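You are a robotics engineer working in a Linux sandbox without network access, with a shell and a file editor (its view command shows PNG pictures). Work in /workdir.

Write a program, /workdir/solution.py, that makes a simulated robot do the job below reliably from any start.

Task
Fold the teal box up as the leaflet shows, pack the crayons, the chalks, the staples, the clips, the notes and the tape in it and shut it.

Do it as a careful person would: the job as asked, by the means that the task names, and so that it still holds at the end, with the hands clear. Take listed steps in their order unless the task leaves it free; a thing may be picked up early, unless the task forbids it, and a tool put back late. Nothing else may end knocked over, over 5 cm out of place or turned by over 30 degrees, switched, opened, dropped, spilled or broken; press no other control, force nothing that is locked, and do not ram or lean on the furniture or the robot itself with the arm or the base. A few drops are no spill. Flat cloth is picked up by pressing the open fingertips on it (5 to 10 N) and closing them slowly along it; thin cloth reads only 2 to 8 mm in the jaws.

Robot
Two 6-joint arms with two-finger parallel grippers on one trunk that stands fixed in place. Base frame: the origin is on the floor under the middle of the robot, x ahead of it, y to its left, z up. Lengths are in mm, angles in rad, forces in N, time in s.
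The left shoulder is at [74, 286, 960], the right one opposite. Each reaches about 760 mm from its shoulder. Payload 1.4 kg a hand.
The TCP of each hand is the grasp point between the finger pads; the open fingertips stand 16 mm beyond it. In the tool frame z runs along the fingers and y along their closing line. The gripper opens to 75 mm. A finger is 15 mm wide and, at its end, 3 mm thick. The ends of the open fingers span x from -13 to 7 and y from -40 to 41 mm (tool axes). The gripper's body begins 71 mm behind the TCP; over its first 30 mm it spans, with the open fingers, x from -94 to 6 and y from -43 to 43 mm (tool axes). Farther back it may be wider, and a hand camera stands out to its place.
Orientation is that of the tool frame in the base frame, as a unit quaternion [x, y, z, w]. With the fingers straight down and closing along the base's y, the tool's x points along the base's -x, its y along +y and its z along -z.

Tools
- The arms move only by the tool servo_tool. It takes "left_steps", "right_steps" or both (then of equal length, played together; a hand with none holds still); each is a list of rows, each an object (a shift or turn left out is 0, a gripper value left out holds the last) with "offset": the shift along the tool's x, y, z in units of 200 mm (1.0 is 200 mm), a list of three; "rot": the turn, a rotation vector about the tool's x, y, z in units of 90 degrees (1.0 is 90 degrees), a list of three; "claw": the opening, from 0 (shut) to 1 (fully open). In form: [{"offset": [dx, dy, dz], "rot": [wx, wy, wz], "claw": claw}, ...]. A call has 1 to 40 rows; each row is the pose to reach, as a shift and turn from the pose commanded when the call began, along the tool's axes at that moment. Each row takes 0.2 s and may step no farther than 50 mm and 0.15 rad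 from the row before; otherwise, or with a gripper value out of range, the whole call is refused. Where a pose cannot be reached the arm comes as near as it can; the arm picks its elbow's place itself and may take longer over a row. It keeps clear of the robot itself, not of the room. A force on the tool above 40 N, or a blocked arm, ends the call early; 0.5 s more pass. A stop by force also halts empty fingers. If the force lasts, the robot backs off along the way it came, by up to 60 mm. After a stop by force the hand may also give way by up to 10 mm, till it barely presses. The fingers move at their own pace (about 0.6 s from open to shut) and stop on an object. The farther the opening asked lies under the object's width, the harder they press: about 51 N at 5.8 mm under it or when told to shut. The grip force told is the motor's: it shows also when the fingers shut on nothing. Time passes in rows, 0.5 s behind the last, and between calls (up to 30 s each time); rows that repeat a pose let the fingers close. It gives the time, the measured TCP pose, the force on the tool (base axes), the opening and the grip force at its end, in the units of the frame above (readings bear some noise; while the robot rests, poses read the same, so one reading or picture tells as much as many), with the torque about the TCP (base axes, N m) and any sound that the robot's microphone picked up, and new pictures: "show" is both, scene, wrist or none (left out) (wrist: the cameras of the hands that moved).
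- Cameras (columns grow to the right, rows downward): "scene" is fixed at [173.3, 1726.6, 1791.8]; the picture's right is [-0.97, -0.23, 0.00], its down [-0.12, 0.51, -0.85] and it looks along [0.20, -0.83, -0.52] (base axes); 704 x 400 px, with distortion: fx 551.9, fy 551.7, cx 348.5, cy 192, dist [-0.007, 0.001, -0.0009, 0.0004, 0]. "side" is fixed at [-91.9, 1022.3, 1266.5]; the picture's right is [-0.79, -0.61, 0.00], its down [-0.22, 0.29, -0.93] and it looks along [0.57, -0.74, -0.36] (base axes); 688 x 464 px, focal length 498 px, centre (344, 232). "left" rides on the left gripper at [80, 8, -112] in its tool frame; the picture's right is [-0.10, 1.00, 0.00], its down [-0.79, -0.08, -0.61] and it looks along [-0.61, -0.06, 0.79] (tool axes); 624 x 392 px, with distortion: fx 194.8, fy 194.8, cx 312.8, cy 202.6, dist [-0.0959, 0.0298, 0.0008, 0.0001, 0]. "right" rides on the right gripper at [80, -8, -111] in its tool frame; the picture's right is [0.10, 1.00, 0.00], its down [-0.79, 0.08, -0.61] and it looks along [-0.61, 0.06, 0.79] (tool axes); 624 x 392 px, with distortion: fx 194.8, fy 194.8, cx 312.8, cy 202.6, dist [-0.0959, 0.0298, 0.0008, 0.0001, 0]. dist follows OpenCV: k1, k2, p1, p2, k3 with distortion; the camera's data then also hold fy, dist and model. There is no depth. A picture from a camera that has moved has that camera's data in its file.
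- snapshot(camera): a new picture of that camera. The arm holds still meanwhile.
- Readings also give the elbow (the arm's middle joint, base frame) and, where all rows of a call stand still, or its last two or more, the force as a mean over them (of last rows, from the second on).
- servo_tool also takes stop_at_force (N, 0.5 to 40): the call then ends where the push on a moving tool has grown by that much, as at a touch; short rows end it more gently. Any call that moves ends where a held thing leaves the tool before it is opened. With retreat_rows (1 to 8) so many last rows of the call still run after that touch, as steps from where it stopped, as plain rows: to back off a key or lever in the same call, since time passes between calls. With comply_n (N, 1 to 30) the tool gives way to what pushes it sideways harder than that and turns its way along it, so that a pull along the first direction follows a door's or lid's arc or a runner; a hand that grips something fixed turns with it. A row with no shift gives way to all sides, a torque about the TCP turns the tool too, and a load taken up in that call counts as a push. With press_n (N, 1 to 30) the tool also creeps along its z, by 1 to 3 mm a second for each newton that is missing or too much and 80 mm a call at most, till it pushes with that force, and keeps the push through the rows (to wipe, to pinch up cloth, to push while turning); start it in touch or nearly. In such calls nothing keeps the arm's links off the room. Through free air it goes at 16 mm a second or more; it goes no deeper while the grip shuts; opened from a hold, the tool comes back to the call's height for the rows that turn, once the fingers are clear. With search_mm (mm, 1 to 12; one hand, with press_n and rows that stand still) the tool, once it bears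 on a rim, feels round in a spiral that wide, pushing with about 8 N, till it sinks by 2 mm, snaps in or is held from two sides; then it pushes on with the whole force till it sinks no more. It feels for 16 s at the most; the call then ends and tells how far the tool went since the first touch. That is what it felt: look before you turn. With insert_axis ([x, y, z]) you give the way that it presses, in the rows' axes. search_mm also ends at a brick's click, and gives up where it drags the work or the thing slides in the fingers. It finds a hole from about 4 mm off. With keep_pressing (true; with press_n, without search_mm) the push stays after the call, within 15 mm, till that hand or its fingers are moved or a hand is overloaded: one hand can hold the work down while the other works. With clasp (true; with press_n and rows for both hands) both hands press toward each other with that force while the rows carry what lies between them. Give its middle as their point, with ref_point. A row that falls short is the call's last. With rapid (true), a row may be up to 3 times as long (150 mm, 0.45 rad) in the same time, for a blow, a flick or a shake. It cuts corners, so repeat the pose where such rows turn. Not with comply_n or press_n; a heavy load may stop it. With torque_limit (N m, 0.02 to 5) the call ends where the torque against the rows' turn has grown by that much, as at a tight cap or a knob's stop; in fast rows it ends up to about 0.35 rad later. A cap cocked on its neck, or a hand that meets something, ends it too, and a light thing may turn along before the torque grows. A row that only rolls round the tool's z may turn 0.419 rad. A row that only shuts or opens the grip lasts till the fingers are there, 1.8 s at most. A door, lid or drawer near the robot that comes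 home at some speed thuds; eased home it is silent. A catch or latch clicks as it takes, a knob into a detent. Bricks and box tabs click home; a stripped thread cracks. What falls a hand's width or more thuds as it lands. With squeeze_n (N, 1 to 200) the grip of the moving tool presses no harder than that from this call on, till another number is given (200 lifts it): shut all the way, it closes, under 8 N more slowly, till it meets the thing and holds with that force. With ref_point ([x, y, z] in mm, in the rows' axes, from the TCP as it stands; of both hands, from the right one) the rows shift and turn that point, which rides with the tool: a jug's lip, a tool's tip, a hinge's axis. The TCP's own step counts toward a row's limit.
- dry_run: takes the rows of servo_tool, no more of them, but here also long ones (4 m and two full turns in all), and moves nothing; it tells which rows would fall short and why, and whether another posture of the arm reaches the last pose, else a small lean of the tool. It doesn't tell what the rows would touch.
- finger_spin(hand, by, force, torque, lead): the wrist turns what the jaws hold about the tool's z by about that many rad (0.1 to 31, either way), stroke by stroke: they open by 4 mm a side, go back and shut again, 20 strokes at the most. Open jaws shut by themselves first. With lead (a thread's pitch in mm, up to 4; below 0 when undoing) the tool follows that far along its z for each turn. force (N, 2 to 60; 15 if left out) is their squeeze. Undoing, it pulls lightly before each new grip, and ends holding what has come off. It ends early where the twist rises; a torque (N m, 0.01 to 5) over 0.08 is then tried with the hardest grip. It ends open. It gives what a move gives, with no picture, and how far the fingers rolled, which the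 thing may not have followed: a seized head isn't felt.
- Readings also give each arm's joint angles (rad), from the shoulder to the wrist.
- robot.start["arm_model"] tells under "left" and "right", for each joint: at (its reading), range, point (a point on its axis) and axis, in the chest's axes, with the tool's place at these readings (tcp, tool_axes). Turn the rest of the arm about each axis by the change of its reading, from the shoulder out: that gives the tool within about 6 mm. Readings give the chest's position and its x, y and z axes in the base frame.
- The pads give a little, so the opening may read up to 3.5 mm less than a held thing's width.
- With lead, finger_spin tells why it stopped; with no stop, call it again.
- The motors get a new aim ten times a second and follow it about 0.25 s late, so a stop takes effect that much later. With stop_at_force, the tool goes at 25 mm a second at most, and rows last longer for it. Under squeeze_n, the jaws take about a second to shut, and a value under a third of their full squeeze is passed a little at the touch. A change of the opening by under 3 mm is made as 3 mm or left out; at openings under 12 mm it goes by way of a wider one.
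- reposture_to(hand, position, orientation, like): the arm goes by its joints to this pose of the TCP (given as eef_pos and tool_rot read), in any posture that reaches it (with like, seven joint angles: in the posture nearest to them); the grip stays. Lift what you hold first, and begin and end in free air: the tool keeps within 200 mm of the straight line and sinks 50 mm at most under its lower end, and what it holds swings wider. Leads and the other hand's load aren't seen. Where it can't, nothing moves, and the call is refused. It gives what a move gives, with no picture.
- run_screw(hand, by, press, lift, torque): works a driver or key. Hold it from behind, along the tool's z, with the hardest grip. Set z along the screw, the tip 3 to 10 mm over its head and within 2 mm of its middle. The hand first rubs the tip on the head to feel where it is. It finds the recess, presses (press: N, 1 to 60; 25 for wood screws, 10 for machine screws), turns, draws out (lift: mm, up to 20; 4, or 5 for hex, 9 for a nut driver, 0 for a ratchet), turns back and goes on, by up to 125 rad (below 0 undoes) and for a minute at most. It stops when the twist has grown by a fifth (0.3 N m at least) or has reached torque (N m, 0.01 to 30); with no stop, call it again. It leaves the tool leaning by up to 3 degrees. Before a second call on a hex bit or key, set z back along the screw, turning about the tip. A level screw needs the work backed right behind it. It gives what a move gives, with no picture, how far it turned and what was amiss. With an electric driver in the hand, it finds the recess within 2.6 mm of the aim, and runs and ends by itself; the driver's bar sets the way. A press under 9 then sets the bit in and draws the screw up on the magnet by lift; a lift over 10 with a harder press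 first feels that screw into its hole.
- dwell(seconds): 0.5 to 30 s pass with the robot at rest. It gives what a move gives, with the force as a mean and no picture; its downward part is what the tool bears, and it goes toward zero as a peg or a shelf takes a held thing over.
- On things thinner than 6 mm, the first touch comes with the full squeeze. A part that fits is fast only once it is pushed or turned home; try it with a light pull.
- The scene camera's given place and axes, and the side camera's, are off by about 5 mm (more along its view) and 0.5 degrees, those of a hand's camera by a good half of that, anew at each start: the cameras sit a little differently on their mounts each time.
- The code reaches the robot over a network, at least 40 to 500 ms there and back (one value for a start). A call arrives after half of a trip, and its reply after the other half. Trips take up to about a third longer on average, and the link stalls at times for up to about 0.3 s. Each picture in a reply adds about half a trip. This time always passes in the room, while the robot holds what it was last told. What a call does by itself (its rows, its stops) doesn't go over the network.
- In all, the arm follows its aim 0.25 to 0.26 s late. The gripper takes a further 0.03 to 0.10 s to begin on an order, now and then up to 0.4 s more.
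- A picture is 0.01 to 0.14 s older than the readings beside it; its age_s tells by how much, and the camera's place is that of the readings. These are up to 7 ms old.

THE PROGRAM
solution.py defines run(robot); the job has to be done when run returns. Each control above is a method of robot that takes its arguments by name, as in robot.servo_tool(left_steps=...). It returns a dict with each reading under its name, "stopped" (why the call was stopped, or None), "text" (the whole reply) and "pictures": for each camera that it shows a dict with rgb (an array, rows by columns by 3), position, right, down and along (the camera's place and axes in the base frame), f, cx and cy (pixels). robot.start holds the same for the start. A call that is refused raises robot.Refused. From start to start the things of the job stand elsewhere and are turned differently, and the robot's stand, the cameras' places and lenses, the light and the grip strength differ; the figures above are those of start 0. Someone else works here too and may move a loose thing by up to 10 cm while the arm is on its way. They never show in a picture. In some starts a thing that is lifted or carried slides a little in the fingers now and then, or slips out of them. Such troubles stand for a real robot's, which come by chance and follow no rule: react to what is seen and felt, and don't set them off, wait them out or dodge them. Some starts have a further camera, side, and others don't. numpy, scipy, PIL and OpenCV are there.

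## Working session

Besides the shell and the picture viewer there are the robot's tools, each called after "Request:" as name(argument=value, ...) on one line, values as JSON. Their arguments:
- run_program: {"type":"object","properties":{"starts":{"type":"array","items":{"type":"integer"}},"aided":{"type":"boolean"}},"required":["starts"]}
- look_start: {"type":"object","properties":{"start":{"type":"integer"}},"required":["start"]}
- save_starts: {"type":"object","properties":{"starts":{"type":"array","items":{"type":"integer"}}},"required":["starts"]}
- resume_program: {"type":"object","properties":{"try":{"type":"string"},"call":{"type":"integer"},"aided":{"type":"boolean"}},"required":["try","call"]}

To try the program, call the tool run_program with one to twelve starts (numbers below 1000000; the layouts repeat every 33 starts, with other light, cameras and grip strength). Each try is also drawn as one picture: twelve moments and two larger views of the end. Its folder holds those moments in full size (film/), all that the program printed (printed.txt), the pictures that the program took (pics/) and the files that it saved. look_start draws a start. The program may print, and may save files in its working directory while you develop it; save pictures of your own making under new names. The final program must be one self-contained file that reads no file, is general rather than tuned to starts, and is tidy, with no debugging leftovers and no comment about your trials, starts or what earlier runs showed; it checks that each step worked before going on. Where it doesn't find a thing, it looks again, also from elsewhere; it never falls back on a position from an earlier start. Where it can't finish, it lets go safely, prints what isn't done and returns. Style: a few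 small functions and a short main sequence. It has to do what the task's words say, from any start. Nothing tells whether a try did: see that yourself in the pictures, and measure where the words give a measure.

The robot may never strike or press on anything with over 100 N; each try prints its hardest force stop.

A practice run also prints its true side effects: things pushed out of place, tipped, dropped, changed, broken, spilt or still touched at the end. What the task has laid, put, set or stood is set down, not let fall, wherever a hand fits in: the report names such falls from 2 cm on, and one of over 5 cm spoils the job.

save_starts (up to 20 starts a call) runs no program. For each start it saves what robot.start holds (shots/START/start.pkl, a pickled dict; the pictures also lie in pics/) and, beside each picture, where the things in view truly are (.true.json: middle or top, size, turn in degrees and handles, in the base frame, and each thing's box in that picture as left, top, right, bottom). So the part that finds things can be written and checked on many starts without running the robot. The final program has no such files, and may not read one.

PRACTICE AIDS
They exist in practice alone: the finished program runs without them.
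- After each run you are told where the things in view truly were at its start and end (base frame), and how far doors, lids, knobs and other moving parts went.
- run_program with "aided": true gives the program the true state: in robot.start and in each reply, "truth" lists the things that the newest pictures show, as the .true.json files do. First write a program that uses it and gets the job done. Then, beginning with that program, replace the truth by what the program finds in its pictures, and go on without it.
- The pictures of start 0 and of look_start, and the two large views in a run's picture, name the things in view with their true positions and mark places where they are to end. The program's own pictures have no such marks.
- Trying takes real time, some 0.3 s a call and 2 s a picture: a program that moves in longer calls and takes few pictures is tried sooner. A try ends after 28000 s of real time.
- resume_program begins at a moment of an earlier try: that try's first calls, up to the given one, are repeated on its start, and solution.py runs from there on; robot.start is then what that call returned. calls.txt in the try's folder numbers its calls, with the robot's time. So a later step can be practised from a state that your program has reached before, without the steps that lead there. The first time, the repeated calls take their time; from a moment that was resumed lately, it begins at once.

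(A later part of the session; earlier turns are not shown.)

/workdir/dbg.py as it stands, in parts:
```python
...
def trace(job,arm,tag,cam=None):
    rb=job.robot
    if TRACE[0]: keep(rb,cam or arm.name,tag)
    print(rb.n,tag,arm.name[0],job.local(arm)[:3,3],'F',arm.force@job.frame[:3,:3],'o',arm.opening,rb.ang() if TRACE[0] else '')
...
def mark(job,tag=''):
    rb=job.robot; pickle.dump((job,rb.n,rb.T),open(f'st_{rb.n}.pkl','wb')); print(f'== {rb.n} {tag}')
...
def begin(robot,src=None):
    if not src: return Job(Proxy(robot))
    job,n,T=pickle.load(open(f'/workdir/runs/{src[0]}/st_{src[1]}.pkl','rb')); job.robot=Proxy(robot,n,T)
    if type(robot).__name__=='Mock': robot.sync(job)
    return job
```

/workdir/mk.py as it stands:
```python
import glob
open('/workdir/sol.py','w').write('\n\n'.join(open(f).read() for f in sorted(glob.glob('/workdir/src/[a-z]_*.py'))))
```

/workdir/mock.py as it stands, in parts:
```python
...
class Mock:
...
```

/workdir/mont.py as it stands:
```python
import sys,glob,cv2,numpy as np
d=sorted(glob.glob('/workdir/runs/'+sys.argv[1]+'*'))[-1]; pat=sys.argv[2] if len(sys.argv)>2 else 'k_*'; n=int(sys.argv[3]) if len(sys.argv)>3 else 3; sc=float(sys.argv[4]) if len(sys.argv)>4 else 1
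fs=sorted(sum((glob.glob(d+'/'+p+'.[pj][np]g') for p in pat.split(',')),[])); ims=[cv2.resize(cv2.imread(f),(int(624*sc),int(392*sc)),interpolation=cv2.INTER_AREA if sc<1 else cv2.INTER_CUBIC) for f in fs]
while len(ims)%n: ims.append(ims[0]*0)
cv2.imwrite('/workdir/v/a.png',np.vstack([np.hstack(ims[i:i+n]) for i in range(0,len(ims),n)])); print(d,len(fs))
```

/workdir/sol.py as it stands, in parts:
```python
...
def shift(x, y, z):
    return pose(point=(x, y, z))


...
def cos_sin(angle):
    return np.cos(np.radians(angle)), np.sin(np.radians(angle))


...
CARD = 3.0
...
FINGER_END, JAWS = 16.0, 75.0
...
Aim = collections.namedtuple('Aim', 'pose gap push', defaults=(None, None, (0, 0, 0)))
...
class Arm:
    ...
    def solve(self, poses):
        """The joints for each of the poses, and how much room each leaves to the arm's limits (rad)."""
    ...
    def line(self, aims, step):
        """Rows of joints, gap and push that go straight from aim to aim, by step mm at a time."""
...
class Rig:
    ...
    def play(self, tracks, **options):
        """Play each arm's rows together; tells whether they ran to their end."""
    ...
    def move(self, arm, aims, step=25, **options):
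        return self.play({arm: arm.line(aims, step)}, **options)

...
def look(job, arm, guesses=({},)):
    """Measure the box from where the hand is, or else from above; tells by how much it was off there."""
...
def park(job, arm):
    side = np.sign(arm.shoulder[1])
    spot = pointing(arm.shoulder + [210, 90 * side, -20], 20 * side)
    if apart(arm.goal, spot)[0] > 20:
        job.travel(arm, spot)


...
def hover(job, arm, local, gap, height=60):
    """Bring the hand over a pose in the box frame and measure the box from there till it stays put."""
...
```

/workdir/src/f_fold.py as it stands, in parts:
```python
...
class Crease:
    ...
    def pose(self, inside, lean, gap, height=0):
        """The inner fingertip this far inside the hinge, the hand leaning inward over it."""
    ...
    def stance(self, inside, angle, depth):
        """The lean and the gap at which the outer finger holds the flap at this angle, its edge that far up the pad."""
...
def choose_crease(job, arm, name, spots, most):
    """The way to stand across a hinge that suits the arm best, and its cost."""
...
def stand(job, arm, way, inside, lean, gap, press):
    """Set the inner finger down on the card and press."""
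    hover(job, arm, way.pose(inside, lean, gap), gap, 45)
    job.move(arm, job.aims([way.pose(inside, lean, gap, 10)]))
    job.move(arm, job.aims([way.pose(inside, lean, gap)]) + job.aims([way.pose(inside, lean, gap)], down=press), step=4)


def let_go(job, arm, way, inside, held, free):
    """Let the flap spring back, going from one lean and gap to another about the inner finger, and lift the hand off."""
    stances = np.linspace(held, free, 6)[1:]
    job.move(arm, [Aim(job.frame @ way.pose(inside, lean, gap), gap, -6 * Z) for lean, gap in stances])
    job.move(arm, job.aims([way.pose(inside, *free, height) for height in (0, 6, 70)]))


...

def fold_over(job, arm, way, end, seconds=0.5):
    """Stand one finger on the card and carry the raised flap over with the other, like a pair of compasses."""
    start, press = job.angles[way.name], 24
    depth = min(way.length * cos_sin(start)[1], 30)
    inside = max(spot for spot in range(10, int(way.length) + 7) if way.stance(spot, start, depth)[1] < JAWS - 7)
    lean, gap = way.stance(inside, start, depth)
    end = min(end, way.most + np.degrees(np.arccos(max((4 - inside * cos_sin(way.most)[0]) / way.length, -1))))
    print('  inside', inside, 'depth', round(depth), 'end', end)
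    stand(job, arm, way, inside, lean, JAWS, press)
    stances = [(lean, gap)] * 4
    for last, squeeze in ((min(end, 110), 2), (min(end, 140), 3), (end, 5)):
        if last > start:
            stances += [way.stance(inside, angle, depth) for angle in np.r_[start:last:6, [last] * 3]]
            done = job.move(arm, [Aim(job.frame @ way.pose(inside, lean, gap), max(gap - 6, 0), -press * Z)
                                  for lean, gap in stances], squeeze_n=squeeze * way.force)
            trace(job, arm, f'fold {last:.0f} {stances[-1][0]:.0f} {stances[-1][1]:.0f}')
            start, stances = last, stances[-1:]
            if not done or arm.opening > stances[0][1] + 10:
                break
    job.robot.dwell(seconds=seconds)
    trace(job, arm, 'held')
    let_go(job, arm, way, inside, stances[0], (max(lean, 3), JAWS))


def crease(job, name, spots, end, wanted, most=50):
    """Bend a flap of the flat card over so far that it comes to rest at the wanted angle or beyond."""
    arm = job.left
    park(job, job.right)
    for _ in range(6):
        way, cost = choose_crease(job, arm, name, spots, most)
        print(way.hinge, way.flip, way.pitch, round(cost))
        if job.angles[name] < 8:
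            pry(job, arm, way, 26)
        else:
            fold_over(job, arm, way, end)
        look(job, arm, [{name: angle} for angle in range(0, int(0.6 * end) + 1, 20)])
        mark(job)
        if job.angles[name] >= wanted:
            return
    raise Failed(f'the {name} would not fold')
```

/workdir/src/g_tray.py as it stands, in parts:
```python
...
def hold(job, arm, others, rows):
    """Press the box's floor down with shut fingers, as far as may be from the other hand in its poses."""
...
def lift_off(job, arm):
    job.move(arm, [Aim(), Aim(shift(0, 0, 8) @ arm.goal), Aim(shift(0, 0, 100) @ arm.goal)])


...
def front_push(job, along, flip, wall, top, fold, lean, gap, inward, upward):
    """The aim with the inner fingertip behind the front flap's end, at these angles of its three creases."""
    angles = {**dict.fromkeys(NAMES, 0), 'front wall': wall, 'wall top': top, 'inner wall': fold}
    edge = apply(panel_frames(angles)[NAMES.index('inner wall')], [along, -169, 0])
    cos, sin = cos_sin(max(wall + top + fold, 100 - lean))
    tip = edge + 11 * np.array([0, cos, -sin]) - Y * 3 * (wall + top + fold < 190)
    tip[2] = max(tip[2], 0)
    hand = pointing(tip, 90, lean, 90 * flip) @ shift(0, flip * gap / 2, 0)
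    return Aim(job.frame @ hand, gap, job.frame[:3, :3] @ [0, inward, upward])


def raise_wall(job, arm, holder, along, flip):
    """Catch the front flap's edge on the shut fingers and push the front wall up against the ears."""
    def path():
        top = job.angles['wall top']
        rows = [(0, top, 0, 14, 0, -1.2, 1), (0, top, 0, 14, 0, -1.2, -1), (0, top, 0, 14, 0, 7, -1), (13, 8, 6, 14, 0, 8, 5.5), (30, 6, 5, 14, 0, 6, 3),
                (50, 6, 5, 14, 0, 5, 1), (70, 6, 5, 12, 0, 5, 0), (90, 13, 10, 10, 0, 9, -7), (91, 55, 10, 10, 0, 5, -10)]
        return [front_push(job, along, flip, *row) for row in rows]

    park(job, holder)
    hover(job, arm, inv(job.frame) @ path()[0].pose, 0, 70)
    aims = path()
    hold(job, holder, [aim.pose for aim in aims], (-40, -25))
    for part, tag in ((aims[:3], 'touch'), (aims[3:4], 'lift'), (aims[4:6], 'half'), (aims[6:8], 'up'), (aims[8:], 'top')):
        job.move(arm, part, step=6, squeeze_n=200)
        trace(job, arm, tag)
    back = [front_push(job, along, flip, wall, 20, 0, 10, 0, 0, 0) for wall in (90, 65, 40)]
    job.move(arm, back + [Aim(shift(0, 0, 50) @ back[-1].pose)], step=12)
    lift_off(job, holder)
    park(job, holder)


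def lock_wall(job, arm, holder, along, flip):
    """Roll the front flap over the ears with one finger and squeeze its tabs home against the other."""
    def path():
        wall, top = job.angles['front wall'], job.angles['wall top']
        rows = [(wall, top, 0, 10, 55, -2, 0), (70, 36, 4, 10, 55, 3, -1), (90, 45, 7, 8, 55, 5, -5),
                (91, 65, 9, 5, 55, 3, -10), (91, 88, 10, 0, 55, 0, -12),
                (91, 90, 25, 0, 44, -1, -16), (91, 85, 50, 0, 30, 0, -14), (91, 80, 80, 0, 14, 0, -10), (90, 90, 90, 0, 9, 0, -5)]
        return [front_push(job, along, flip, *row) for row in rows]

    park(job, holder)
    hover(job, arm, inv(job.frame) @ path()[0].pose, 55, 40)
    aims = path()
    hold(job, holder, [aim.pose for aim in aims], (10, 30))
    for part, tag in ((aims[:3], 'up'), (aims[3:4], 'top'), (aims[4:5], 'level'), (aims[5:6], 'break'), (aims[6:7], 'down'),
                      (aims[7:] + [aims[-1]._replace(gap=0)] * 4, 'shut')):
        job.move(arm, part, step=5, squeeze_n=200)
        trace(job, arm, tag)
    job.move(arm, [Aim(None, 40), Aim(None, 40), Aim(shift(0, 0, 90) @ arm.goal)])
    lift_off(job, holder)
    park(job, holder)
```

Request:
resume_program(try="044_start15", call=109, aided=true)

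```text
start 15: the program ran to its end; ended at 371 s after 71 calls; force stops 0; side effects: none; picture: runs/045_start15/film.png
truly, at the start (base frame, mm): teal box middle [409.0, 184.0, 741.0], turned -99.0 degrees; crayons middle [448.0, -168.0, 761.0], turned 40.0 degrees; teal box inside top [410.0, 183.0, 743.0], turned -99.0 degrees; chalks middle [532.0, -97.0, 761.0], turned 40.0 degrees; staples middle [504.0, -235.0, 760.0], turned 40.0 degrees; clips middle [589.0, -165.0, 761.0], turned 40.0 degrees; notes middle [561.0, -303.0, 761.0], turned 40.0 degrees; tape middle [645.0, -232.0, 761.0], turned 40.0 degrees; teal box right front ear middle [290.0, 73.0, 741.0], turned to -0.0 degrees (shut 90.0, open 0.0); teal box right side middle [387.0, 56.0, 741.0], turned to 0.0 degrees (shut 90.0, open 0.0); teal box front wall middle [313.0, 200.0, 741.0], turned to -0.0 degrees (shut 90.0, open 0.0); teal box wall top middle [288.0, 204.0, 741.0], turned to -0.0 degrees (shut 90.0, open 0.0); teal box inner wall middle [263.0, 208.0, 741.0], turned to -0.0 degrees (shut 90.0, open 0.0); teal box right back ear middle [482.0, 41.0, 741.0], turned to 0.0 degrees (shut 90.0, open 0.0); teal box back wall middle [504.0, 168.0, 741.0], turned to -0.0 degrees (shut 90.0, open 0.0); teal box left front ear middle [332.0, 327.0, 741.0], turned to -0.0 degrees (shut 90.0, open 0.0)
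truly, at the end (base frame, mm): teal box middle [460.0, 145.0, 741.0], turned -91.0 degrees; crayons middle [448.0, -168.0, 761.0], turned 40.0 degrees; teal box inside top [462.0, 145.0, 743.0], turned -91.0 degrees; chalks middle [532.0, -97.0, 761.0], turned 40.0 degrees; staples middle [504.0, -235.0, 760.0], turned 40.0 degrees; clips middle [589.0, -165.0, 761.0], turned 40.0 degrees; notes middle [561.0, -303.0, 761.0], turned 40.0 degrees; tape middle [645.0, -232.0, 761.0], turned 40.0 degrees; teal box right front ear middle [379.0, 65.0, 767.0], turned to 73.5 degrees (shut 90.0, open 0.0); teal box wall top middle [338.0, 148.0, 742.0], turned to -0.0 degrees (shut 90.0, open 0.0); teal box front wall middle [363.0, 148.0, 742.0], turned to 0.5 degrees (shut 90.0, open 0.0); teal box inner wall middle [312.0, 149.0, 742.0], turned to -0.0 degrees (shut 90.0, open 0.0); teal box right side middle [457.0, 36.0, 764.0], turned to 83.3 degrees (shut 90.0, open 0.0); teal box left front ear middle [387.0, 230.0, 769.0], turned to 80.1 degrees (shut 90.0, open 0.0); teal box right back ear middle [553.0, 27.0, 763.0], turned to -14.7 degrees (shut 90.0, open 0.0); teal box left side middle [463.0, 256.0, 764.0], turned to 78.4 degrees (shut 90.0, open 0.0)
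truly, parts that move: teal box right front ear turns from 90 (shut) to 0 (open) degrees: -0 at the start, -34.8 to 139 on the way, 73.5 at the end; teal box right side turns from 90 (shut) to 0 (open) degrees: 0 at the start, 0 to 150 on the way, 83.3 at the end; teal box front wall turns from 90 (shut) to 0 (open) degrees: -0 at the start, -0 to 0.5 on the way, 0.5 at the end; teal box wall top turns from 90 (shut) to 0 (open) degrees: -0 at the start, -0 to -0 on the way, -0 at the end; teal box inner wall turns from 90 (shut) to 0 (open) degrees: -0 at the start, -0 to -0 on the way, -0 at the end; teal box right back ear turns from 90 (shut) to 0 (open) degrees: 0 at the start, -35.4 to 0.3 on the way, -14.7 at the end; teal box back wall turns from 90 (shut) to 0 (open) degrees: -0 at the start, -0.4 to 0.1 on the way, 0 at the end; teal box left front ear turns from 90 (shut) to 0 (open) degrees: -0 at the start, -27.9 to 151.4 on the way, 80.1 at the end
 -22.4  10.6] F [ 1.8 -0.1 24.9] o 26.4 rs:142 rfe:-15 rbe:-15 ls:85 box 414,174,741 -99 t0
120 fold 170 27 19 l [ 75.8 -22.9  10.2] F [ 1.5 -0.3 19.7] o 13.9 rs:147 rfe:-25 rbe:-26 ls:85 box 414,174,741 -99 t0
122 held l [ 75.8 -22.9  10.2] F [ 1.5 -0.3 19.7] o 13.9 rs:150 rfe:-35 rbe:-35 ls:85 box 414,174,741 -99 t0
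126 seel ok 0.93/0.02 d[2.6 5.9 1. ] rs:90 rfe:-14 rbe:-25 ls:84 | rs:89 rfe:-14 rbe:-15 ls:85 box 416,179,741 -99 t0
== 126 
  inside 51 depth 30 end 170
129 seel ok 0.87/0.01 d[-1.5  2.8 -1.5] rs:90 rfe:-15 rbe:-18 ls:85 | ls:85 lfe:-6 lbe:-6 rs:89 box 416,179,741 -99 t0
133 fold 110 20 47 l [-72.2 -21.2   9.1] F [-2.1 -0.8 24. ] o 42.8 ls:125 lfe:-6 lbe:-6 rs:89 box 416,179,741 -99 t0
135 fold 140 44 36 l [-62.3 -20.6  12.2] F [-1.7 -1.5 26.1] o 29.8 ls:142 lfe:-18 lbe:-18 rs:89 box 416,179,741 -99 t0
137 fold 170 22 22 l [-78.5 -22.    7.5] F [-1.   0.9 22.4] o 18.0 ls:146 lfe:-28 lbe:-28 rs:89 box 416,179,741 -99 t0
139 held l [-78.5 -22.    7.5] F [-1.   0.9 22.4] o 18.0 ls:146 lfe:-28 lbe:-28 rs:89 box 416,179,741 -99 t0
143 seel ok 0.93/0.01 d[ -1.  -11.2   0.6] rs:90 rfe:-15 rbe:-17 ls:87 lfe:-12 lbe:-5 | ls:87 lfe:-11 lbe:-12 rs:89 box 416,169,741 -98 t0
== 143 
146 seel ok 0.95/0.02 d[ 1.7 -1.4  1.8] rs:90 rfe:-14 rbe:-17 ls:88 lfe:-12 lbe:-12 | rs:89 rfe:-14 rbe:-15 ls:87 box 416,169,741 -98 t0
150 carried l [103.7 -25.8  21.6] F [-1.4 -3.1  1. ] o 2.2 rs:89 rfe:-14 rbe:-15 ls:86 box 460,145,742 -91 t0
153 seel ok 0.94/0.02 d[-1.3  2.5  6.9] rs:91 rfe:-14 rbe:-17 ls:88 lfe:-12 lbe:-13 | rs:89 rfe:-14 rbe:-15 box 460,145,742 -91 t0
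== 153 
156 seel ok 0.94/0.05 d[-6.3 -1.5 -5.4] rs:92 rfe:-15 rbe:-17 ls:84 lfe:-11 lbe:-13 | lfe:-11 ls:86 lbe:-12 rfe:-14 box 460,145,742 -91 t0
  hold [59.9 50.   3.1] [ 0.3  0.3 -0.9] 9.0 13.0 0.22
161 ear l [-82.3 -43.6  17.1] F [-1.  -2.6  1. ] o 0.0 lfe:151 rs:89 ls:79 rbe:-15 box 460,145,741 -91 t0
166 seel ok 0.95/0.02 d[ 2.4  2.5 -1.9] rs:91 rfe:-14 rbe:-17 ls:81 lfe:80 lbe:-13 | lfe:80 ls:78 rfe:-14 lbe:-12 rs:89 box 460,145,741 -91 t0
== 166 
170 seer ok 0.96/0.02 d[-2.3  2.7 -1.7] rs:87 rfe:-15 rbe:-17 ls:80 lfe:81 lbe:-13 | rfe:-14 rs:89 rbe:-15 lfe:80 box 460,145,741 -91 t0
  hold [-60.   50.    3.2] [ 0.1 -0.4 -0.9] 28.0 15.0 0.95
175 ear r [ 80.5 -37.7  14. ] F [-0.7  0.4  0.6] o 0.0 rfe:139 rs:85 ls:78 lbe:-12 lfe:80 box 460,145,741 -91 t0
180 seer ok 0.91/0.03 d[ 3.7 -2.9  1. ] rs:83 rfe:88 rbe:-17 ls:81 lfe:81 lbe:-13 | rfe:74 rs:83 lfe:80 rbe:-15 ls:78 box 460,145,741 -91 t0
== 180
```

```bash
cd /workdir; python3 - <<'E'
p='src/g_tray.py'; s=open(p).read()
a=s.index("def raise_wall"); b=s.index("def lock_wall")
s=s[:a]+'''def raise_wall(job, arm, holder, along, flip):
    """Catch the front flap's edge on the shut fingers and push the front wall up against the ears."""
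    def path():
        rows = [(0, 0, 0, 14, 0, -1.2, 1), (0, 0, 0, 14, 0, -1.2, -1), (0, 0, 0, 14, 0, 7, -1), (13, 8, 6, 14, 0, 8, 5.5),
                (30, 6, 5, 14, 0, 6, 3), (50, 6, 5, 14, 0, 5, 1), (70, 6, 5, 12, 0, 5, 0), (86, 6, 5, 10, 0, 5, -1)]
        return [front_push(job, along, flip, *row) for row in rows]

    park(job, holder)
    hover(job, arm, inv(job.frame) @ path()[0].pose, 0, 70)
    aims = path()
    hold(job, holder, [aim.pose for aim in aims], (-40, -25))
    for part, tag in ((aims[:3], 'touch'), (aims[3:4], 'lift'), (aims[4:6], 'half'), (aims[6:8], 'up')):
        brace = Aim(None, None, -14 * Z - 0.5 * job.frame[:3, 1] * (part[-1].push @ job.frame[:3, 1]))
        job.play({arm: arm.line(part, 6), holder: holder.line([brace], 6)}, squeeze_n=200)
        trace(job, arm, tag)
    back = [front_push(job, along, flip, wall, 0, 0, 10, 0, 0, 0) for wall in (86, 65, 30)]
    job.play({arm: arm.line(back + [Aim(shift(0, 0, 50) @ back[-1].pose)], 12), holder: holder.line([Aim(None, None, -12 * Z)], 6)})
    lift_off(job, holder)
    park(job, holder)


'''+s[b:]
s=s.replace("hold(job, holder, [aim.pose for aim in aims], (10, 30))","hold(job, holder, [aim.pose for aim in aims], (30, 55))")
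s=s.replace("(70, 36, 4, 10, 55, 3, -1), (90, 45, 7, 8, 55, 5, -5),","(70, top + 5, 4, 10, 55, 4, -1), (90, max(top, 15) + 5, 9, 8, 55, 8, -6), (91, 45, 9, 8, 55, 6, -9),")
s=s.replace("""((aims[:3], 'up'), (aims[3:4], 'top'), (aims[4:5], 'level'), (aims[5:6], 'break'), (aims[6:7], 'down'),
                      (aims[7:] +""","""((aims[:3], 'up'), (aims[3:4], 'bend'), (aims[4:5], 'top'), (aims[5:6], 'level'), (aims[6:7], 'break'), (aims[7:8], 'down'),
                      (aims[8:] +""")
open(p,'w').write(s)
E
python3 mk.py
cat > solution.py <<'E'
import sys; sys.path.insert(0,'/workdir')
from dbg import *
def run(robot):
    job=begin(robot,('045_start15',180)); arm=job.left
    job.angles['right front ear']=75
    raise_wall(job,arm,job.right,-15,1)
    look(job,arm,[{'front wall':a} for a in (0,45)]); mark(job)
    lock_wall(job,arm,job.right,-15,1)
    look(job,arm,[{'front wall':90,'wall top':90,'inner wall':90,'left front ear':90,'right front ear':90,'left side':90,'right side':90},{'front wall':50,'wall top':45,'inner wall':30}]); mark(job)
E
grep -n "raise_wall" runs/043_start15/solution.py; python3 mock.py 15 2>&1 | tail -30
```

```text
7:    raise_wall(job,arm,job.right,-10,-1)
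184 seel ok 0.90/0.01 d[ 0.14 -0.04  1.  ] rs:83 rfe:77 rbe:-18 ls:82 lfe:81 lbe:-13 |  box 409,184,741 -99 t0
  hold [ 29.95 -24.98   3.07] [-0.06  0.44 -0.9 ] 14.0 15.0 0.02
189 touch l [  13.45 -131.51    8.19] F [0. 0. 0.] o 0.0  box 409,184,741 -99 t0
191 lift l [ 25.94 -97.33  55.38] F [0. 0. 0.] o 0.0  box 409,184,741 -99 t0
193 half l [ 12.09 -87.36  85.99] F [0. 0. 0.] o 0.0  box 409,184,741 -99 t0
195 up l [  8.45 -34.09  97.47] F [0. 0. 0.] o 0.0  box 409,184,741 -99 t0
200 seel ok 0.96/0.01 d[0.17 0.09 0.12] rs:84 rfe:77 rbe:-18 ls:81 lfe:81 lbe:-13 |  box 409,184,741 -99 t0
== 200 
203 seel ok 0.99/0.01 d[-0.1   0.06 -0.4 ] rs:83 rfe:77 rbe:-18 ls:81 lfe:81 lbe:-13 |  box 409,184,741 -99 t0
  hold [59.92 54.99  3.07] [ 0.31  0.27 -0.91] -37.0 15.0 0.1
208 up l [ 9.61 22.37 91.17] F [0. 0. 0.] o 54.99999999999999  box 409,184,741 -99 t0
210 bend l [ 7.82 18.81 64.23] F [0. 0. 0.] o 54.99999999999999  box 409,184,741 -99 t0
212 top l [ 1.6  -1.22 38.2 ] F [0. 0. 0.] o 54.99999999999999  box 409,184,741 -99 t0
214 level l [ -2.18 -22.64   9.04] F [0. 0. 0.] o 54.99999999999999  box 409,184,741 -99 t0
216 break l [ -4.83 -44.46  -9.81] F [0. 0. 0.] o 44.0  box 409,184,741 -99 t0
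218 down l [ -0.64 -45.9  -11.3 ] F [0. 0. 0.] o 30.0  box 409,184,741 -99 t0
220 shut l [  0.8  -60.84   0.86] F [0. 0. 0.] o 0.0  box 409,184,741 -99 t0
225 seel BAD 0.46/0.03 d[0. 0. 0.] fw:32 wt:38 iw:25 rs:84 rfe:77 rbe:-16 ls:80 lfe:81 lbe:-13 |  box 409,184,741 -99 t0
229 seel ok 0.81/0.06 d[ 0.41 -0.16 -0.4 ] fw:51 wt:44 iw:29 rs:83 rfe:77 rbe:-17 ls:81 lfe:81 lbe:-13 |  box 409,184,741 -99 t0
== 230 
rows 391
```

```bash
cd /workdir; cat > /tmp/t.py <<'E'
import sys; sys.path.insert(0,'/workdir')
from dbg import *
import mock
sol.trace=lambda *a:None; VERB[0]=0
for along in (-15,-45):
  for flip in (1,-1):
    job=begin(mock.Mock(15),('045_start15',180)); job.angles['front wall']=45
    a=front_push(job,along,flip,90,45,9,8,55,0,0); print(along,flip,'cam dir',(inv(job.frame)@a.pose)[:3,0],job.left.solve(a.pose)[1])
    sol.hover=lambda *a:None
    lock_wall(job,job.left,job.right,along,flip)
E
cd /tmp/m; python3 /tmp/t.py
```

```text
-15 1 cam dir [-1.  0. -0.] 0.8428786321758267
  hold [59.92 54.99  3.07] [ 0.32  0.28 -0.91] -37.0 17.0 0.11
-15 -1 cam dir [ 1. -0. -0.] 0.24501230785671924
  hold [59.97 55.02  3.06] [ 0.11  0.51 -0.85] -19.0 12.0 0.28
-45 1 cam dir [-1.  0. -0.] 0.8721373632390327
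  hold [59.95 55.02  3.07] [ 0.11  0.51 -0.85] 22.0 6.0 0.05
-45 -1 cam dir [ 1. -0. -0.] 0.32729015477152745
  hold [59.95 55.02  3.07] [ 0.11  0.51 -0.85] 28.0 6.0 0.05
```

```bash
cd /workdir; sed -i 's/raise_wall(job,arm,job.right,-15,1)/raise_wall(job,arm,job.right,-35,1)/; s/lock_wall(job,arm,job.right,-15,1)/lock_wall(job,arm,job.right,-42,1)/' solution.py; cat solution.py
```

```text
import sys; sys.path.insert(0,'/workdir')
from dbg import *
def run(robot):
    job=begin(robot,('045_start15',180)); arm=job.left
    job.angles['right front ear']=75
    raise_wall(job,arm,job.right,-35,1)
    look(job,arm,[{'front wall':a} for a in (0,45)]); mark(job)
    lock_wall(job,arm,job.right,-42,1)
    look(job,arm,[{'front wall':90,'wall top':90,'inner wall':90,'left front ear':90,'right front ear':90,'left side':90,'right side':90},{'front wall':50,'wall top':45,'inner wall':30}]); mark(job)
```

Request:
resume_program(try="045_start15", call=180, aided=true)

```text
start 15: the program ran to its end; ended at 466 s after 45 calls; force stops 0; side effects: none; picture: runs/046_start15/film.png
truly, at the start (base frame, mm): teal box middle [409.0, 184.0, 741.0], turned -99.0 degrees; crayons middle [448.0, -168.0, 761.0], turned 40.0 degrees; teal box inside top [410.0, 183.0, 743.0], turned -99.0 degrees; chalks middle [532.0, -97.0, 761.0], turned 40.0 degrees; staples middle [504.0, -235.0, 760.0], turned 40.0 degrees; clips middle [589.0, -165.0, 761.0], turned 40.0 degrees; notes middle [561.0, -303.0, 761.0], turned 40.0 degrees; tape middle [645.0, -232.0, 761.0], turned 40.0 degrees; teal box right front ear middle [290.0, 73.0, 741.0], turned to -0.0 degrees (shut 90.0, open 0.0); teal box right side middle [387.0, 56.0, 741.0], turned to 0.0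 degrees (shut 90.0, open 0.0); teal box front wall middle [313.0, 200.0, 741.0], turned to -0.0 degrees (shut 90.0, open 0.0); teal box wall top middle [288.0, 204.0, 741.0], turned to -0.0 degrees (shut 90.0, open 0.0); teal box inner wall middle [263.0, 208.0, 741.0], turned to -0.0 degrees (shut 90.0, open 0.0); teal box right back ear middle [482.0, 41.0, 741.0], turned to 0.0 degrees (shut 90.0, open 0.0); teal box back wall middle [504.0, 168.0, 741.0], turned to -0.0 degrees (shut 90.0, open 0.0); teal box left front ear middle [332.0, 327.0, 741.0], turned to -0.0 degrees (shut 90.0, open 0.0)
truly, at the end (base frame, mm): teal box middle [490.0, 145.0, 741.0], turned -97.0 degrees; crayons middle [448.0, -168.0, 761.0], turned 40.0 degrees; teal box inside top [491.0, 145.0, 743.0], turned -97.0 degrees; chalks middle [532.0, -97.0, 761.0], turned 40.0 degrees; staples middle [504.0, -235.0, 760.0], turned 40.0 degrees; clips middle [589.0, -165.0, 761.0], turned 40.0 degrees; notes middle [561.0, -303.0, 761.0], turned 40.0 degrees; tape middle [645.0, -232.0, 761.0], turned 40.0 degrees; teal box inner wall middle [393.0, 157.0, 807.0], turned to 1.5 degrees (shut 90.0, open 0.0); teal box wall top middle [391.0, 157.0, 782.0], turned to 37.9 degrees (shut 90.0, open 0.0); teal box left front ear middle [426.0, 235.0, 768.0], turned to 82.0 degrees (shut 90.0, open 0.0); teal box front wall middle [403.0, 156.0, 760.0], turned to 55.0 degrees (shut 90.0, open 0.0); teal box left side middle [503.0, 254.0, 764.0], turned to 82.0 degrees (shut 90.0, open 0.0); teal box right front ear middle [405.0, 73.0, 768.0], turned to 82.1 degrees (shut 90.0, open 0.0); teal box right side middle [476.0, 36.0, 764.0], turned to 82.1 degrees (shut 90.0, open 0.0); teal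 box back wall middle [586.0, 133.0, 742.0], turned to 0.1 degrees (shut 90.0, open 0.0)
truly, parts that move: teal box right front ear turns from 90 (shut) to 0 (open) degrees: -0 at the start, -34.8 to 139 on the way, 82.1 at the end; teal box right side turns from 90 (shut) to 0 (open) degrees: 0 at the start, 0 to 150 on the way, 82.1 at the end; teal box front wall turns from 90 (shut) to 0 (open) degrees: -0 at the start, -0 to 97 on the way, 55 at the end; teal box wall top turns from 90 (shut) to 0 (open) degrees: -0 at the start, -0 to 65.6 on the way, 37.9 at the end; teal box inner wall turns from 90 (shut) to 0 (open) degrees: -0 at the start, -0 to 14.2 on the way, 1.5 at the end; teal box right back ear turns from 90 (shut) to 0 (open) degrees: 0 at the start, -35.4 to 0.3 on the way, -14.7 at the end; teal box back wall turns from 90 (shut) to 0 (open) degrees: -0 at the start, -0.4 to 0.2 on the way, 0.1 at the end; teal box left front ear turns from 90 (shut) to 0 (open) degrees: -0 at the start, -27.9 to 151.4 on the way, 82 at the end
184 seel ok 0.92/0.03 d[-0.7  0.3  0.3] rs:84 rfe:73 rbe:-17 ls:79 lfe:80 lbe:-13 | lfe:80 rfe:74 ls:78 rs:83 box 460,145,741 -91 t0
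  hold [ 30.  -25.    3.1] [-0.1  0.4 -0.9] 26.0 15.0 0.02
189 touch l [ -41.1 -171.8   -1.5] F [-0.4 -4.7 -0.5] o 0.0 rfe:74 rs:83 lfe:80 rbe:-15 box 460,145,741 -91 t0
191 lift l [ -43.5 -161.5   27.9] F [-2.1 -9.4 -1.1] o 0.0 iw:8 wt:9 rfe:74 rs:83 fw:9 lfe:80 rbe:-15 box 462,144,741 -93 t0
193 half l [ -42.8 -124.8   75.5] F [-1.7 -4.6  1.2] o 0.0 iw:11 wt:12 rfe:76 rs:80 fw:43 lfe:80 rbe:-15 ls:78 box 463,143,741 -93 t0
  ! 194 ['left hand out of reach, approached as far as the arm can: row 9 (row 9: the arm would meet the other arm; short by 6.0 mm and 0.017 rad)']
195 up l [-33.7 -74.8  88.4] F [-1.3 -4.1 -0.4] o 0.0 iw:6 wt:7 fw:82 rfe:88 rs:78 lfe:88 ls:78 rbe:-15 box 463,143,741 -93 t0
  ! 196 ['stopped in row 7 (right hand): the arm was blocked (hand on something outside); the commanded pose is now the measured one']
200 seel ok 0.86/0.03 d[22.1  3.   2.4] fw:46 rs:81 rfe:73 rbe:-17 ls:79 lfe:79 lbe:-13 | iw:2 wt:2 fw:44 lfe:80 rfe:75 ls:78 rs:78 box 481,142,742 -94 t0
== 200 
203 seel ok 0.92/0.02 d[ 1.6 -0.6 -3.6] fw:42 rs:80 rfe:73 rbe:-18 ls:78 lfe:80 lbe:-13 | iw:1 wt:1 lfe:80 fw:41 rfe:74 ls:78 rs:78 lbe:-12 box 482,142,742 -94 t0
  hold [60.  55.   3.1] [ 0.2  0.5 -0.8] 21.0 7.0 0.03
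208 up l [-41.3 -12.7  88.6] F [-1.6 -7.4  1.1] o 55.8 iw:12 rbe:-15 rs:77 wt:15 lfe:124 fw:96 rfe:122 ls:77 box 489,145,741 -97 t0
210 bend l [-39.7   0.5  75.8] F [-0.6 -4.5  4. ] o 55.5 iw:13 rbe:-15 rs:76 wt:41 lfe:126 fw:97 ls:75 rfe:129 box 490,145,741 -97 t0
212 top l [-39.3   3.8  66.7] F [-0.9 -4.4  6.9] o 55.2 iw:13 rbe:-15 rs:75 wt:53 lfe:123 fw:97 ls:74 rfe:126 box 490,145,741 -97 t0
214 level l [-38.4   3.9  60.3] F [-0.1 -1.2 15. ] o 55.2 iw:13 rbe:-15 rs:76 wt:57 lfe:126 fw:97 ls:76 rfe:127 box 490,145,741 -97 t0
216 break l [-38.3  -3.7  55.1] F [-0.1  1.2 23.1] o 43.7 iw:14 rbe:-15 rs:78 wt:60 lfe:128 fw:96 ls:78 rfe:129 box 490,145,741 -97 t0
218 down l [-37.6  -9.2  55.4] F [ 0.8  1.3 21.8] o 29.8 iw:14 wt:62 rbe:-15 rs:79 lfe:130 fw:96 ls:79 rfe:130 box 490,145,741 -97 t0
220 shut l [-36.7 -25.3  54.2] F [ 0.2  0.2 16.1] o 0.0 iw:14 wt:66 rbe:-15 fw:95 rs:80 lfe:131 ls:80 rfe:132 box 490,145,741 -97 t0
225 seel ok 0.73/0.03 d[8.8 3.5 1. ] fw:46 wt:49 iw:35 rs:83 rfe:74 rbe:-18 ls:81 lfe:80 lbe:-13 | iw:2 wt:38 lfe:82 fw:55 ls:82 rfe:82 rs:82 lbe:-12 box 490,145,741 -97 t0
== 225
```

```bash
cd /workdir; python3 mont.py 046 'k_19[135]*,k_20[08]*,k_21*,k_22*' 4 0.75
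```

```text
/workdir/runs/046_start15 12
```

View /workdir/v/a.png

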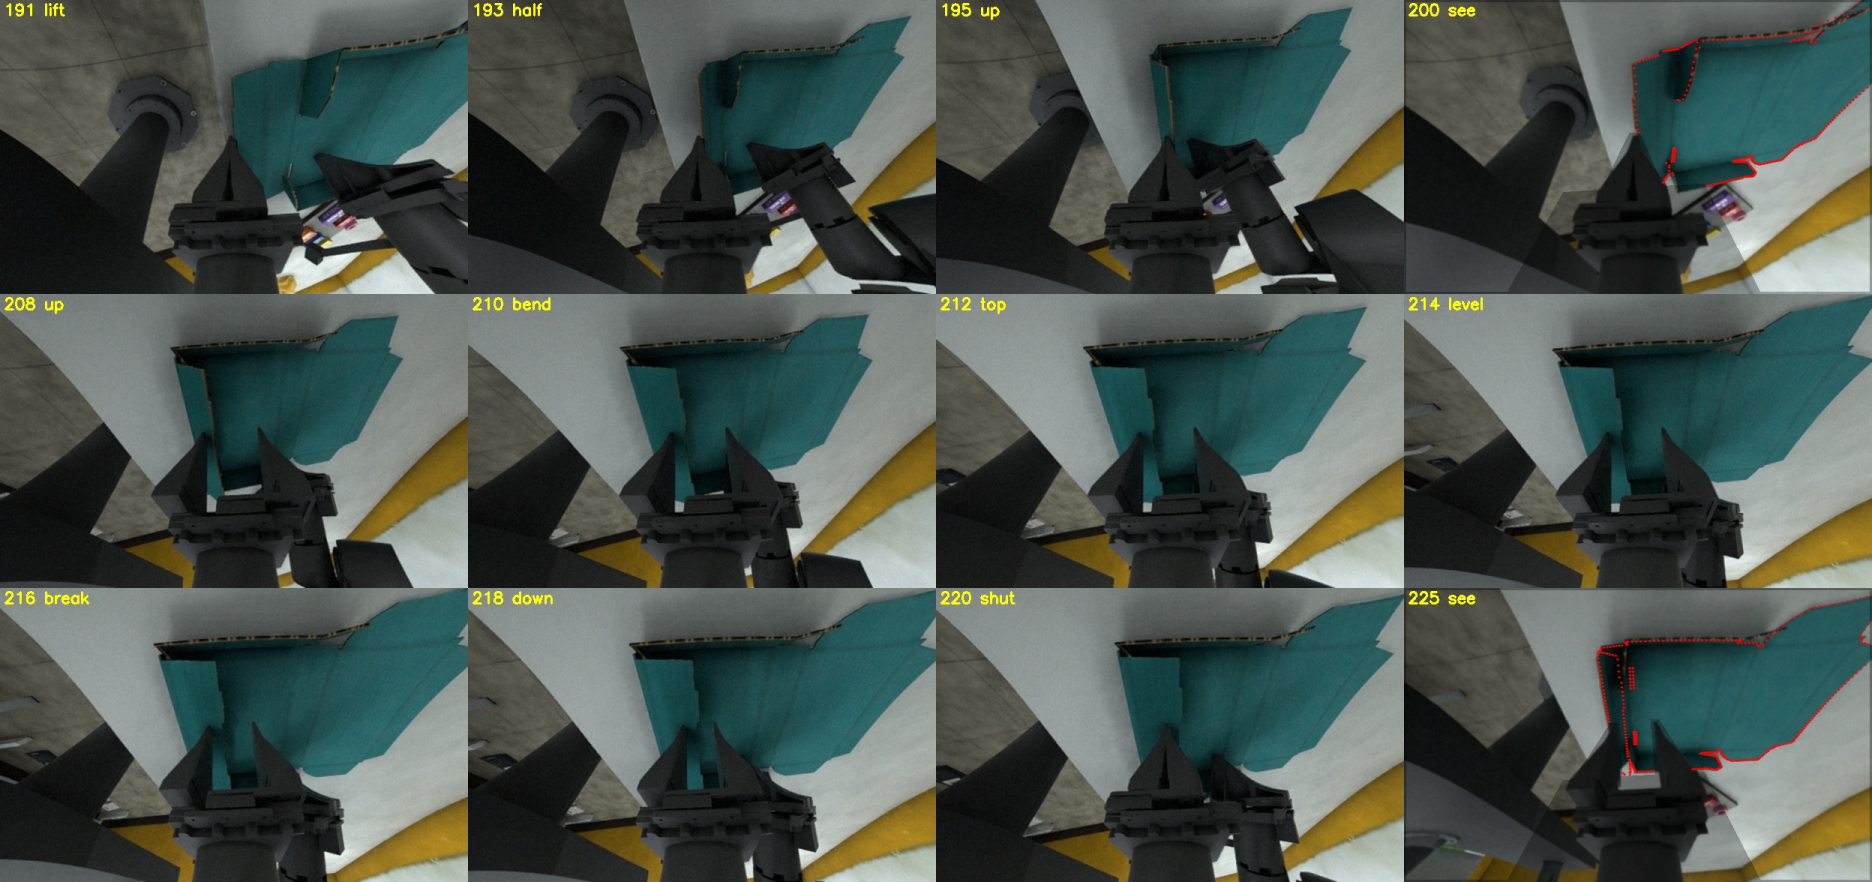

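```bash
cd /workdir
python3 - <<'E'
p='src/f_fold.py'; s=open(p).read()
a=s.index("def fold_over"); b=s.index("def crease(")
s=s[:a]+'''def flatten(job, arm, way, lean, gap, force):
    """With the outer finger on the flap that leans far over, press it down onto the card and let it up again."""
    def aim(angle, lean, force):
        cos, sin = cos_sin(angle)
        tip = (way.length - 7) * np.array([cos, sin]) + CARD / 2 * np.array([sin, -cos - 1]) - gap * np.array(cos_sin(lean))
        return Aim(job.frame @ way.pose(-tip[0], lean, gap, tip[1]), gap, -force * (Z + 0.25 * job.frame[:3, :3] @ way.outward))

    job.move(arm, [aim(142, lean, 22), aim(150, 10, 24), aim(166, 10, force)] + [aim(166, 10, force)] * 5, step=8)
    trace(job, arm, 'flat')
    back = [aim(150, 10, 6), aim(125, 5, 2), aim(100, 0, 0), aim(85, 0, 0)]
    job.move(arm, back + [Aim(shift(0, 0, 60) @ back[-1].pose)], step=10)


def fold_over(job, arm, way, end, force=28):
    """Stand one finger on the card and carry the raised flap over with the other, like a pair of compasses."""
    start, press = job.angles[way.name], 24
    depth = min(way.length * cos_sin(start)[1], 30)
    inside = max(spot for spot in range(10, int(way.length) + 7) if way.stance(spot, start, depth)[1] < JAWS - 7)
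    lean, gap = way.stance(inside, start, depth)
    most = min(end, 140, way.most + np.degrees(np.arccos(max((4 - inside * cos_sin(way.most)[0]) / way.length, -1))))
    stand(job, arm, way, inside, lean, JAWS, press)
    stances = [(lean, gap)] * 4
    for last, squeeze in ((min(most, 110), 2), (most, 3)):
        stances += [way.stance(inside, angle, depth) for angle in np.r_[start:last:6, [last] * 3]]
        done = job.move(arm, [Aim(job.frame @ way.pose(inside, lean, gap), max(gap - 6, 0), -press * Z)
                              for lean, gap in stances], squeeze_n=squeeze * way.force)
        trace(job, arm, f'fold {inside} {last:.0f} {stances[-1][0]:.0f} {stances[-1][1]:.0f}')
        start, stances = last, stances[-1:]
        if not done or arm.opening > stances[0][1] + 10:
            break
    else:
        if end > 140 and inside > way.length - 4:
            return flatten(job, arm, way, stances[0][0], arm.opening, force)
    let_go(job, arm, way, inside, stances[0], (max(lean, 3), JAWS))


'''+s[b:]
open(p,'w').write(s)
p='src/g_tray.py'; s=open(p).read()
s=s.replace("shift(0, flip * gap / 2, 0)","shift(0, -flip * gap / 2, 0)")
open(p,'w').write(s)
E
python3 mk.py
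cat > solution.py <<'E'
import sys; sys.path.insert(0,'/workdir')
from dbg import *
def run(robot):
    job=begin(robot,('027_start15',94)); arm=job.left
    park(job,job.right)
    for side in ('right','left'):
        name=side+' side'
        way,cost=choose_crease(job,arm,name,(-20,0,20),50)
        fold_over(job,arm,way,170)
        look(job,arm,[{name:92,side+' front ear':a,side+' back ear':a} for a in (-5,-25,-45)]); mark(job)
E
python3 mock.py 15 | tail -12
```

```text
101 fold 50 110 20 46 l [ 50.15 -37.68 -45.97] F [0. 0. 0.] o 40.47160082430692  box 409,184,741 -99 t0
103 fold 50 140 45 35 l [ 26.89 -32.21 -62.89] F [0. 0. 0.] o 29.266526385641143  box 409,184,741 -99 t0
105 flat l [  0.04 -46.92 -49.38] F [0. 0. 0.] o 29.266526385641143  box 409,184,741 -99 t0
108 seel ok 0.97/0.01 d[0.26 0.61 0.09] rs:77 rbe:-5 ls:77 |  box 409,184,741 -99 t0
== 108 
111 seel ok 0.87/0.00 d[-0.1   0.13  0.28] rs:77 rbe:-2 ls:77 |  box 409,184,741 -99 t0
115 fold 50 110 20 46 l [-46.83 -22.73 -42.37] F [0. 0. 0.] o 40.47160082430692  box 409,184,741 -99 t0
117 fold 50 140 45 35 l [-13.95 -10.   -67.45] F [0. 0. 0.] o 29.266526385641143  box 409,184,741 -99 t0
119 flat l [ -0.5  -25.88 -45.27] F [0. 0. 0.] o 29.266526385641143  box 409,184,741 -99 t0
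122 seel ok 0.71/0.02 d[ 1.88 10.89  6.34] rs:77 rbe:-2 ls:92 lfe:-5 lbe:-5 |  box 409,184,741 -99 t0
== 122 
rows 155
```

Request:
resume_program(try="027_start15", call=94, aided=true)

```text
start 15: the program ran to its end; ended at 223 s after 27 calls; force stops 0; side effects: none; picture: runs/047_start15/film.png
truly, at the start (base frame, mm): teal box middle [409.0, 184.0, 741.0], turned -99.0 degrees; crayons middle [448.0, -168.0, 761.0], turned 40.0 degrees; teal box inside top [410.0, 183.0, 743.0], turned -99.0 degrees; chalks middle [532.0, -97.0, 761.0], turned 40.0 degrees; staples middle [504.0, -235.0, 760.0], turned 40.0 degrees; clips middle [589.0, -165.0, 761.0], turned 40.0 degrees; notes middle [561.0, -303.0, 761.0], turned 40.0 degrees; tape middle [645.0, -232.0, 761.0], turned 40.0 degrees; teal box right front ear middle [290.0, 73.0, 741.0], turned to -0.0 degrees (shut 90.0, open 0.0); teal box right side middle [387.0, 56.0, 741.0], turned to 0.0 degrees (shut 90.0, open 0.0); teal box front wall middle [313.0, 200.0, 741.0], turned to -0.0 degrees (shut 90.0, open 0.0); teal box wall top middle [288.0, 204.0, 741.0], turned to -0.0 degrees (shut 90.0, open 0.0); teal box inner wall middle [263.0, 208.0, 741.0], turned to -0.0 degrees (shut 90.0, open 0.0); teal box right back ear middle [482.0, 41.0, 741.0], turned to 0.0 degrees (shut 90.0, open 0.0); teal box back wall middle [504.0, 168.0, 741.0], turned to -0.0 degrees (shut 90.0, open 0.0); teal box left front ear middle [332.0, 327.0, 741.0], turned to -0.0 degrees (shut 90.0, open 0.0)
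truly, at the end (base frame, mm): teal box middle [415.0, 186.0, 742.0], turned -100.0 degrees; crayons middle [448.0, -168.0, 761.0], turned 40.0 degrees; teal box inside top [417.0, 186.0, 743.0], turned -100.0 degrees; chalks middle [532.0, -97.0, 761.0], turned 40.0 degrees; staples middle [504.0, -235.0, 760.0], turned 40.0 degrees; clips middle [589.0, -165.0, 761.0], turned 40.0 degrees; notes middle [561.0, -303.0, 761.0], turned 40.0 degrees; tape middle [645.0, -232.0, 761.0], turned 40.0 degrees; teal box left side middle [434.0, 295.0, 764.0], turned to 79.9 degrees (shut 90.0, open 0.0); teal box left front ear middle [337.0, 312.0, 764.0], turned to 0.2 degrees (shut 90.0, open 0.0); teal box left back ear middle [529.0, 278.0, 764.0], turned to 0.5 degrees (shut 90.0, open 0.0); teal box front wall middle [320.0, 203.0, 742.0], turned to 0.2 degrees (shut 90.0, open 0.0); teal box wall top middle [294.0, 207.0, 742.0], turned to -0.0 degrees (shut 90.0, open 0.0); teal box back wall middle [511.0, 169.0, 742.0], turned to -0.0 degrees (shut 90.0, open 0.0); teal box inner wall middle [269.0, 212.0, 742.0], turned to -0.0 degrees (shut 90.0, open 0.0); teal box right side middle [397.0, 81.0, 764.0], turned to 88.3 degrees (shut 90.0, open 0.0)
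truly, parts that move: teal box right front ear turns from 90 (shut) to 0 (open) degrees: -0 at the start, -32.4 to 0.1 on the way, -18.3 at the end; teal box right side turns from 90 (shut) to 0 (open) degrees: 0 at the start, 0 to 150.3 on the way, 88.3 at the end; teal box front wall turns from 90 (shut) to 0 (open) degrees: -0 at the start, -0 to 0.4 on the way, 0.2 at the end; teal box wall top turns from 90 (shut) to 0 (open) degrees: -0 at the start, -0 to -0 on the way, -0 at the end; teal box inner wall turns from 90 (shut) to 0 (open) degrees: -0 at the start, -0 to -0 on the way, -0 at the end; teal box right back ear turns from 90 (shut) to 0 (open) degrees: 0 at the start, -32.7 to 0.3 on the way, -18.7 at the end; teal box back wall turns from 90 (shut) to 0 (open) degrees: -0 at the start, -0 to 0.1 on the way, -0 at the end; teal box left front ear turns from 90 (shut) to 0 (open) degrees: -0 at the start, -0 to 0.2 on the way, 0.2 at the end
97 seel ok 0.96/0.01 d[ 0.5  1.2 -0.1] rs:77 ls:77 | rs:76 ls:78 box 414,183,741 -99 t0
101 fold 50 110 20 46 l [ 74.  -22.9   8.3] F [ 2.9  2.6 22.1] o 40.9 rs:130 ls:78 box 414,183,741 -99 t0
103 fold 50 140 45 35 l [ 67.5 -22.7  11.4] F [ 2.1 -0.6 24.4] o 28.5 rs:140 rfe:-11 rbe:-11 ls:78 box 414,184,741 -99 t0
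105 flat l [ 55.2 -27.6   9.7] F [ 5.6  1.3 29. ] o 27.0 rs:150 rfe:-32 rbe:-33 ls:77 box 415,188,741 -100 t0
108 seel ok 0.94/0.02 d[0.6 7.4 1.2] rs:92 rfe:-5 rbe:-5 ls:78 | rs:88 rfe:-18 rbe:-19 ls:77 box 417,191,742 -101 t0
== 108 
111 seel ok 0.84/0.01 d[-0.9  3.3 -1.8] rs:90 rfe:-5 rbe:-6 ls:78 | ls:77 rs:88 box 417,191,742 -101 t0
115 fold 50 110 20 46 l [-72.7 -21.6   8.4] F [-2.  -1.4 23.9] o 40.9 ls:129 rs:88 box 417,191,741 -101 t0
  ! 116 ['stopped in row 9 (left hand): the held thing left the tool; the commanded pose is now the measured one']
117 fold 50 140 45 35 l [-75.5 -23.9  26.4] F [-0.7  1.2  3.2] o 29.1 ls:126 rs:88 box 415,188,741 -100 t0
121 seel ok 0.79/0.02 d[-2.6 -6.9  0.2] rs:90 rfe:-5 rbe:-8 ls:80 lbe:-5 | ls:80 rs:88 box 415,186,742 -100 t0
== 121
```

```bash
cd /workdir; python3 mont.py 047 'k_10[135]*,k_117*' 2 1.4
```

```text
/workdir/runs/047_start15 4
```

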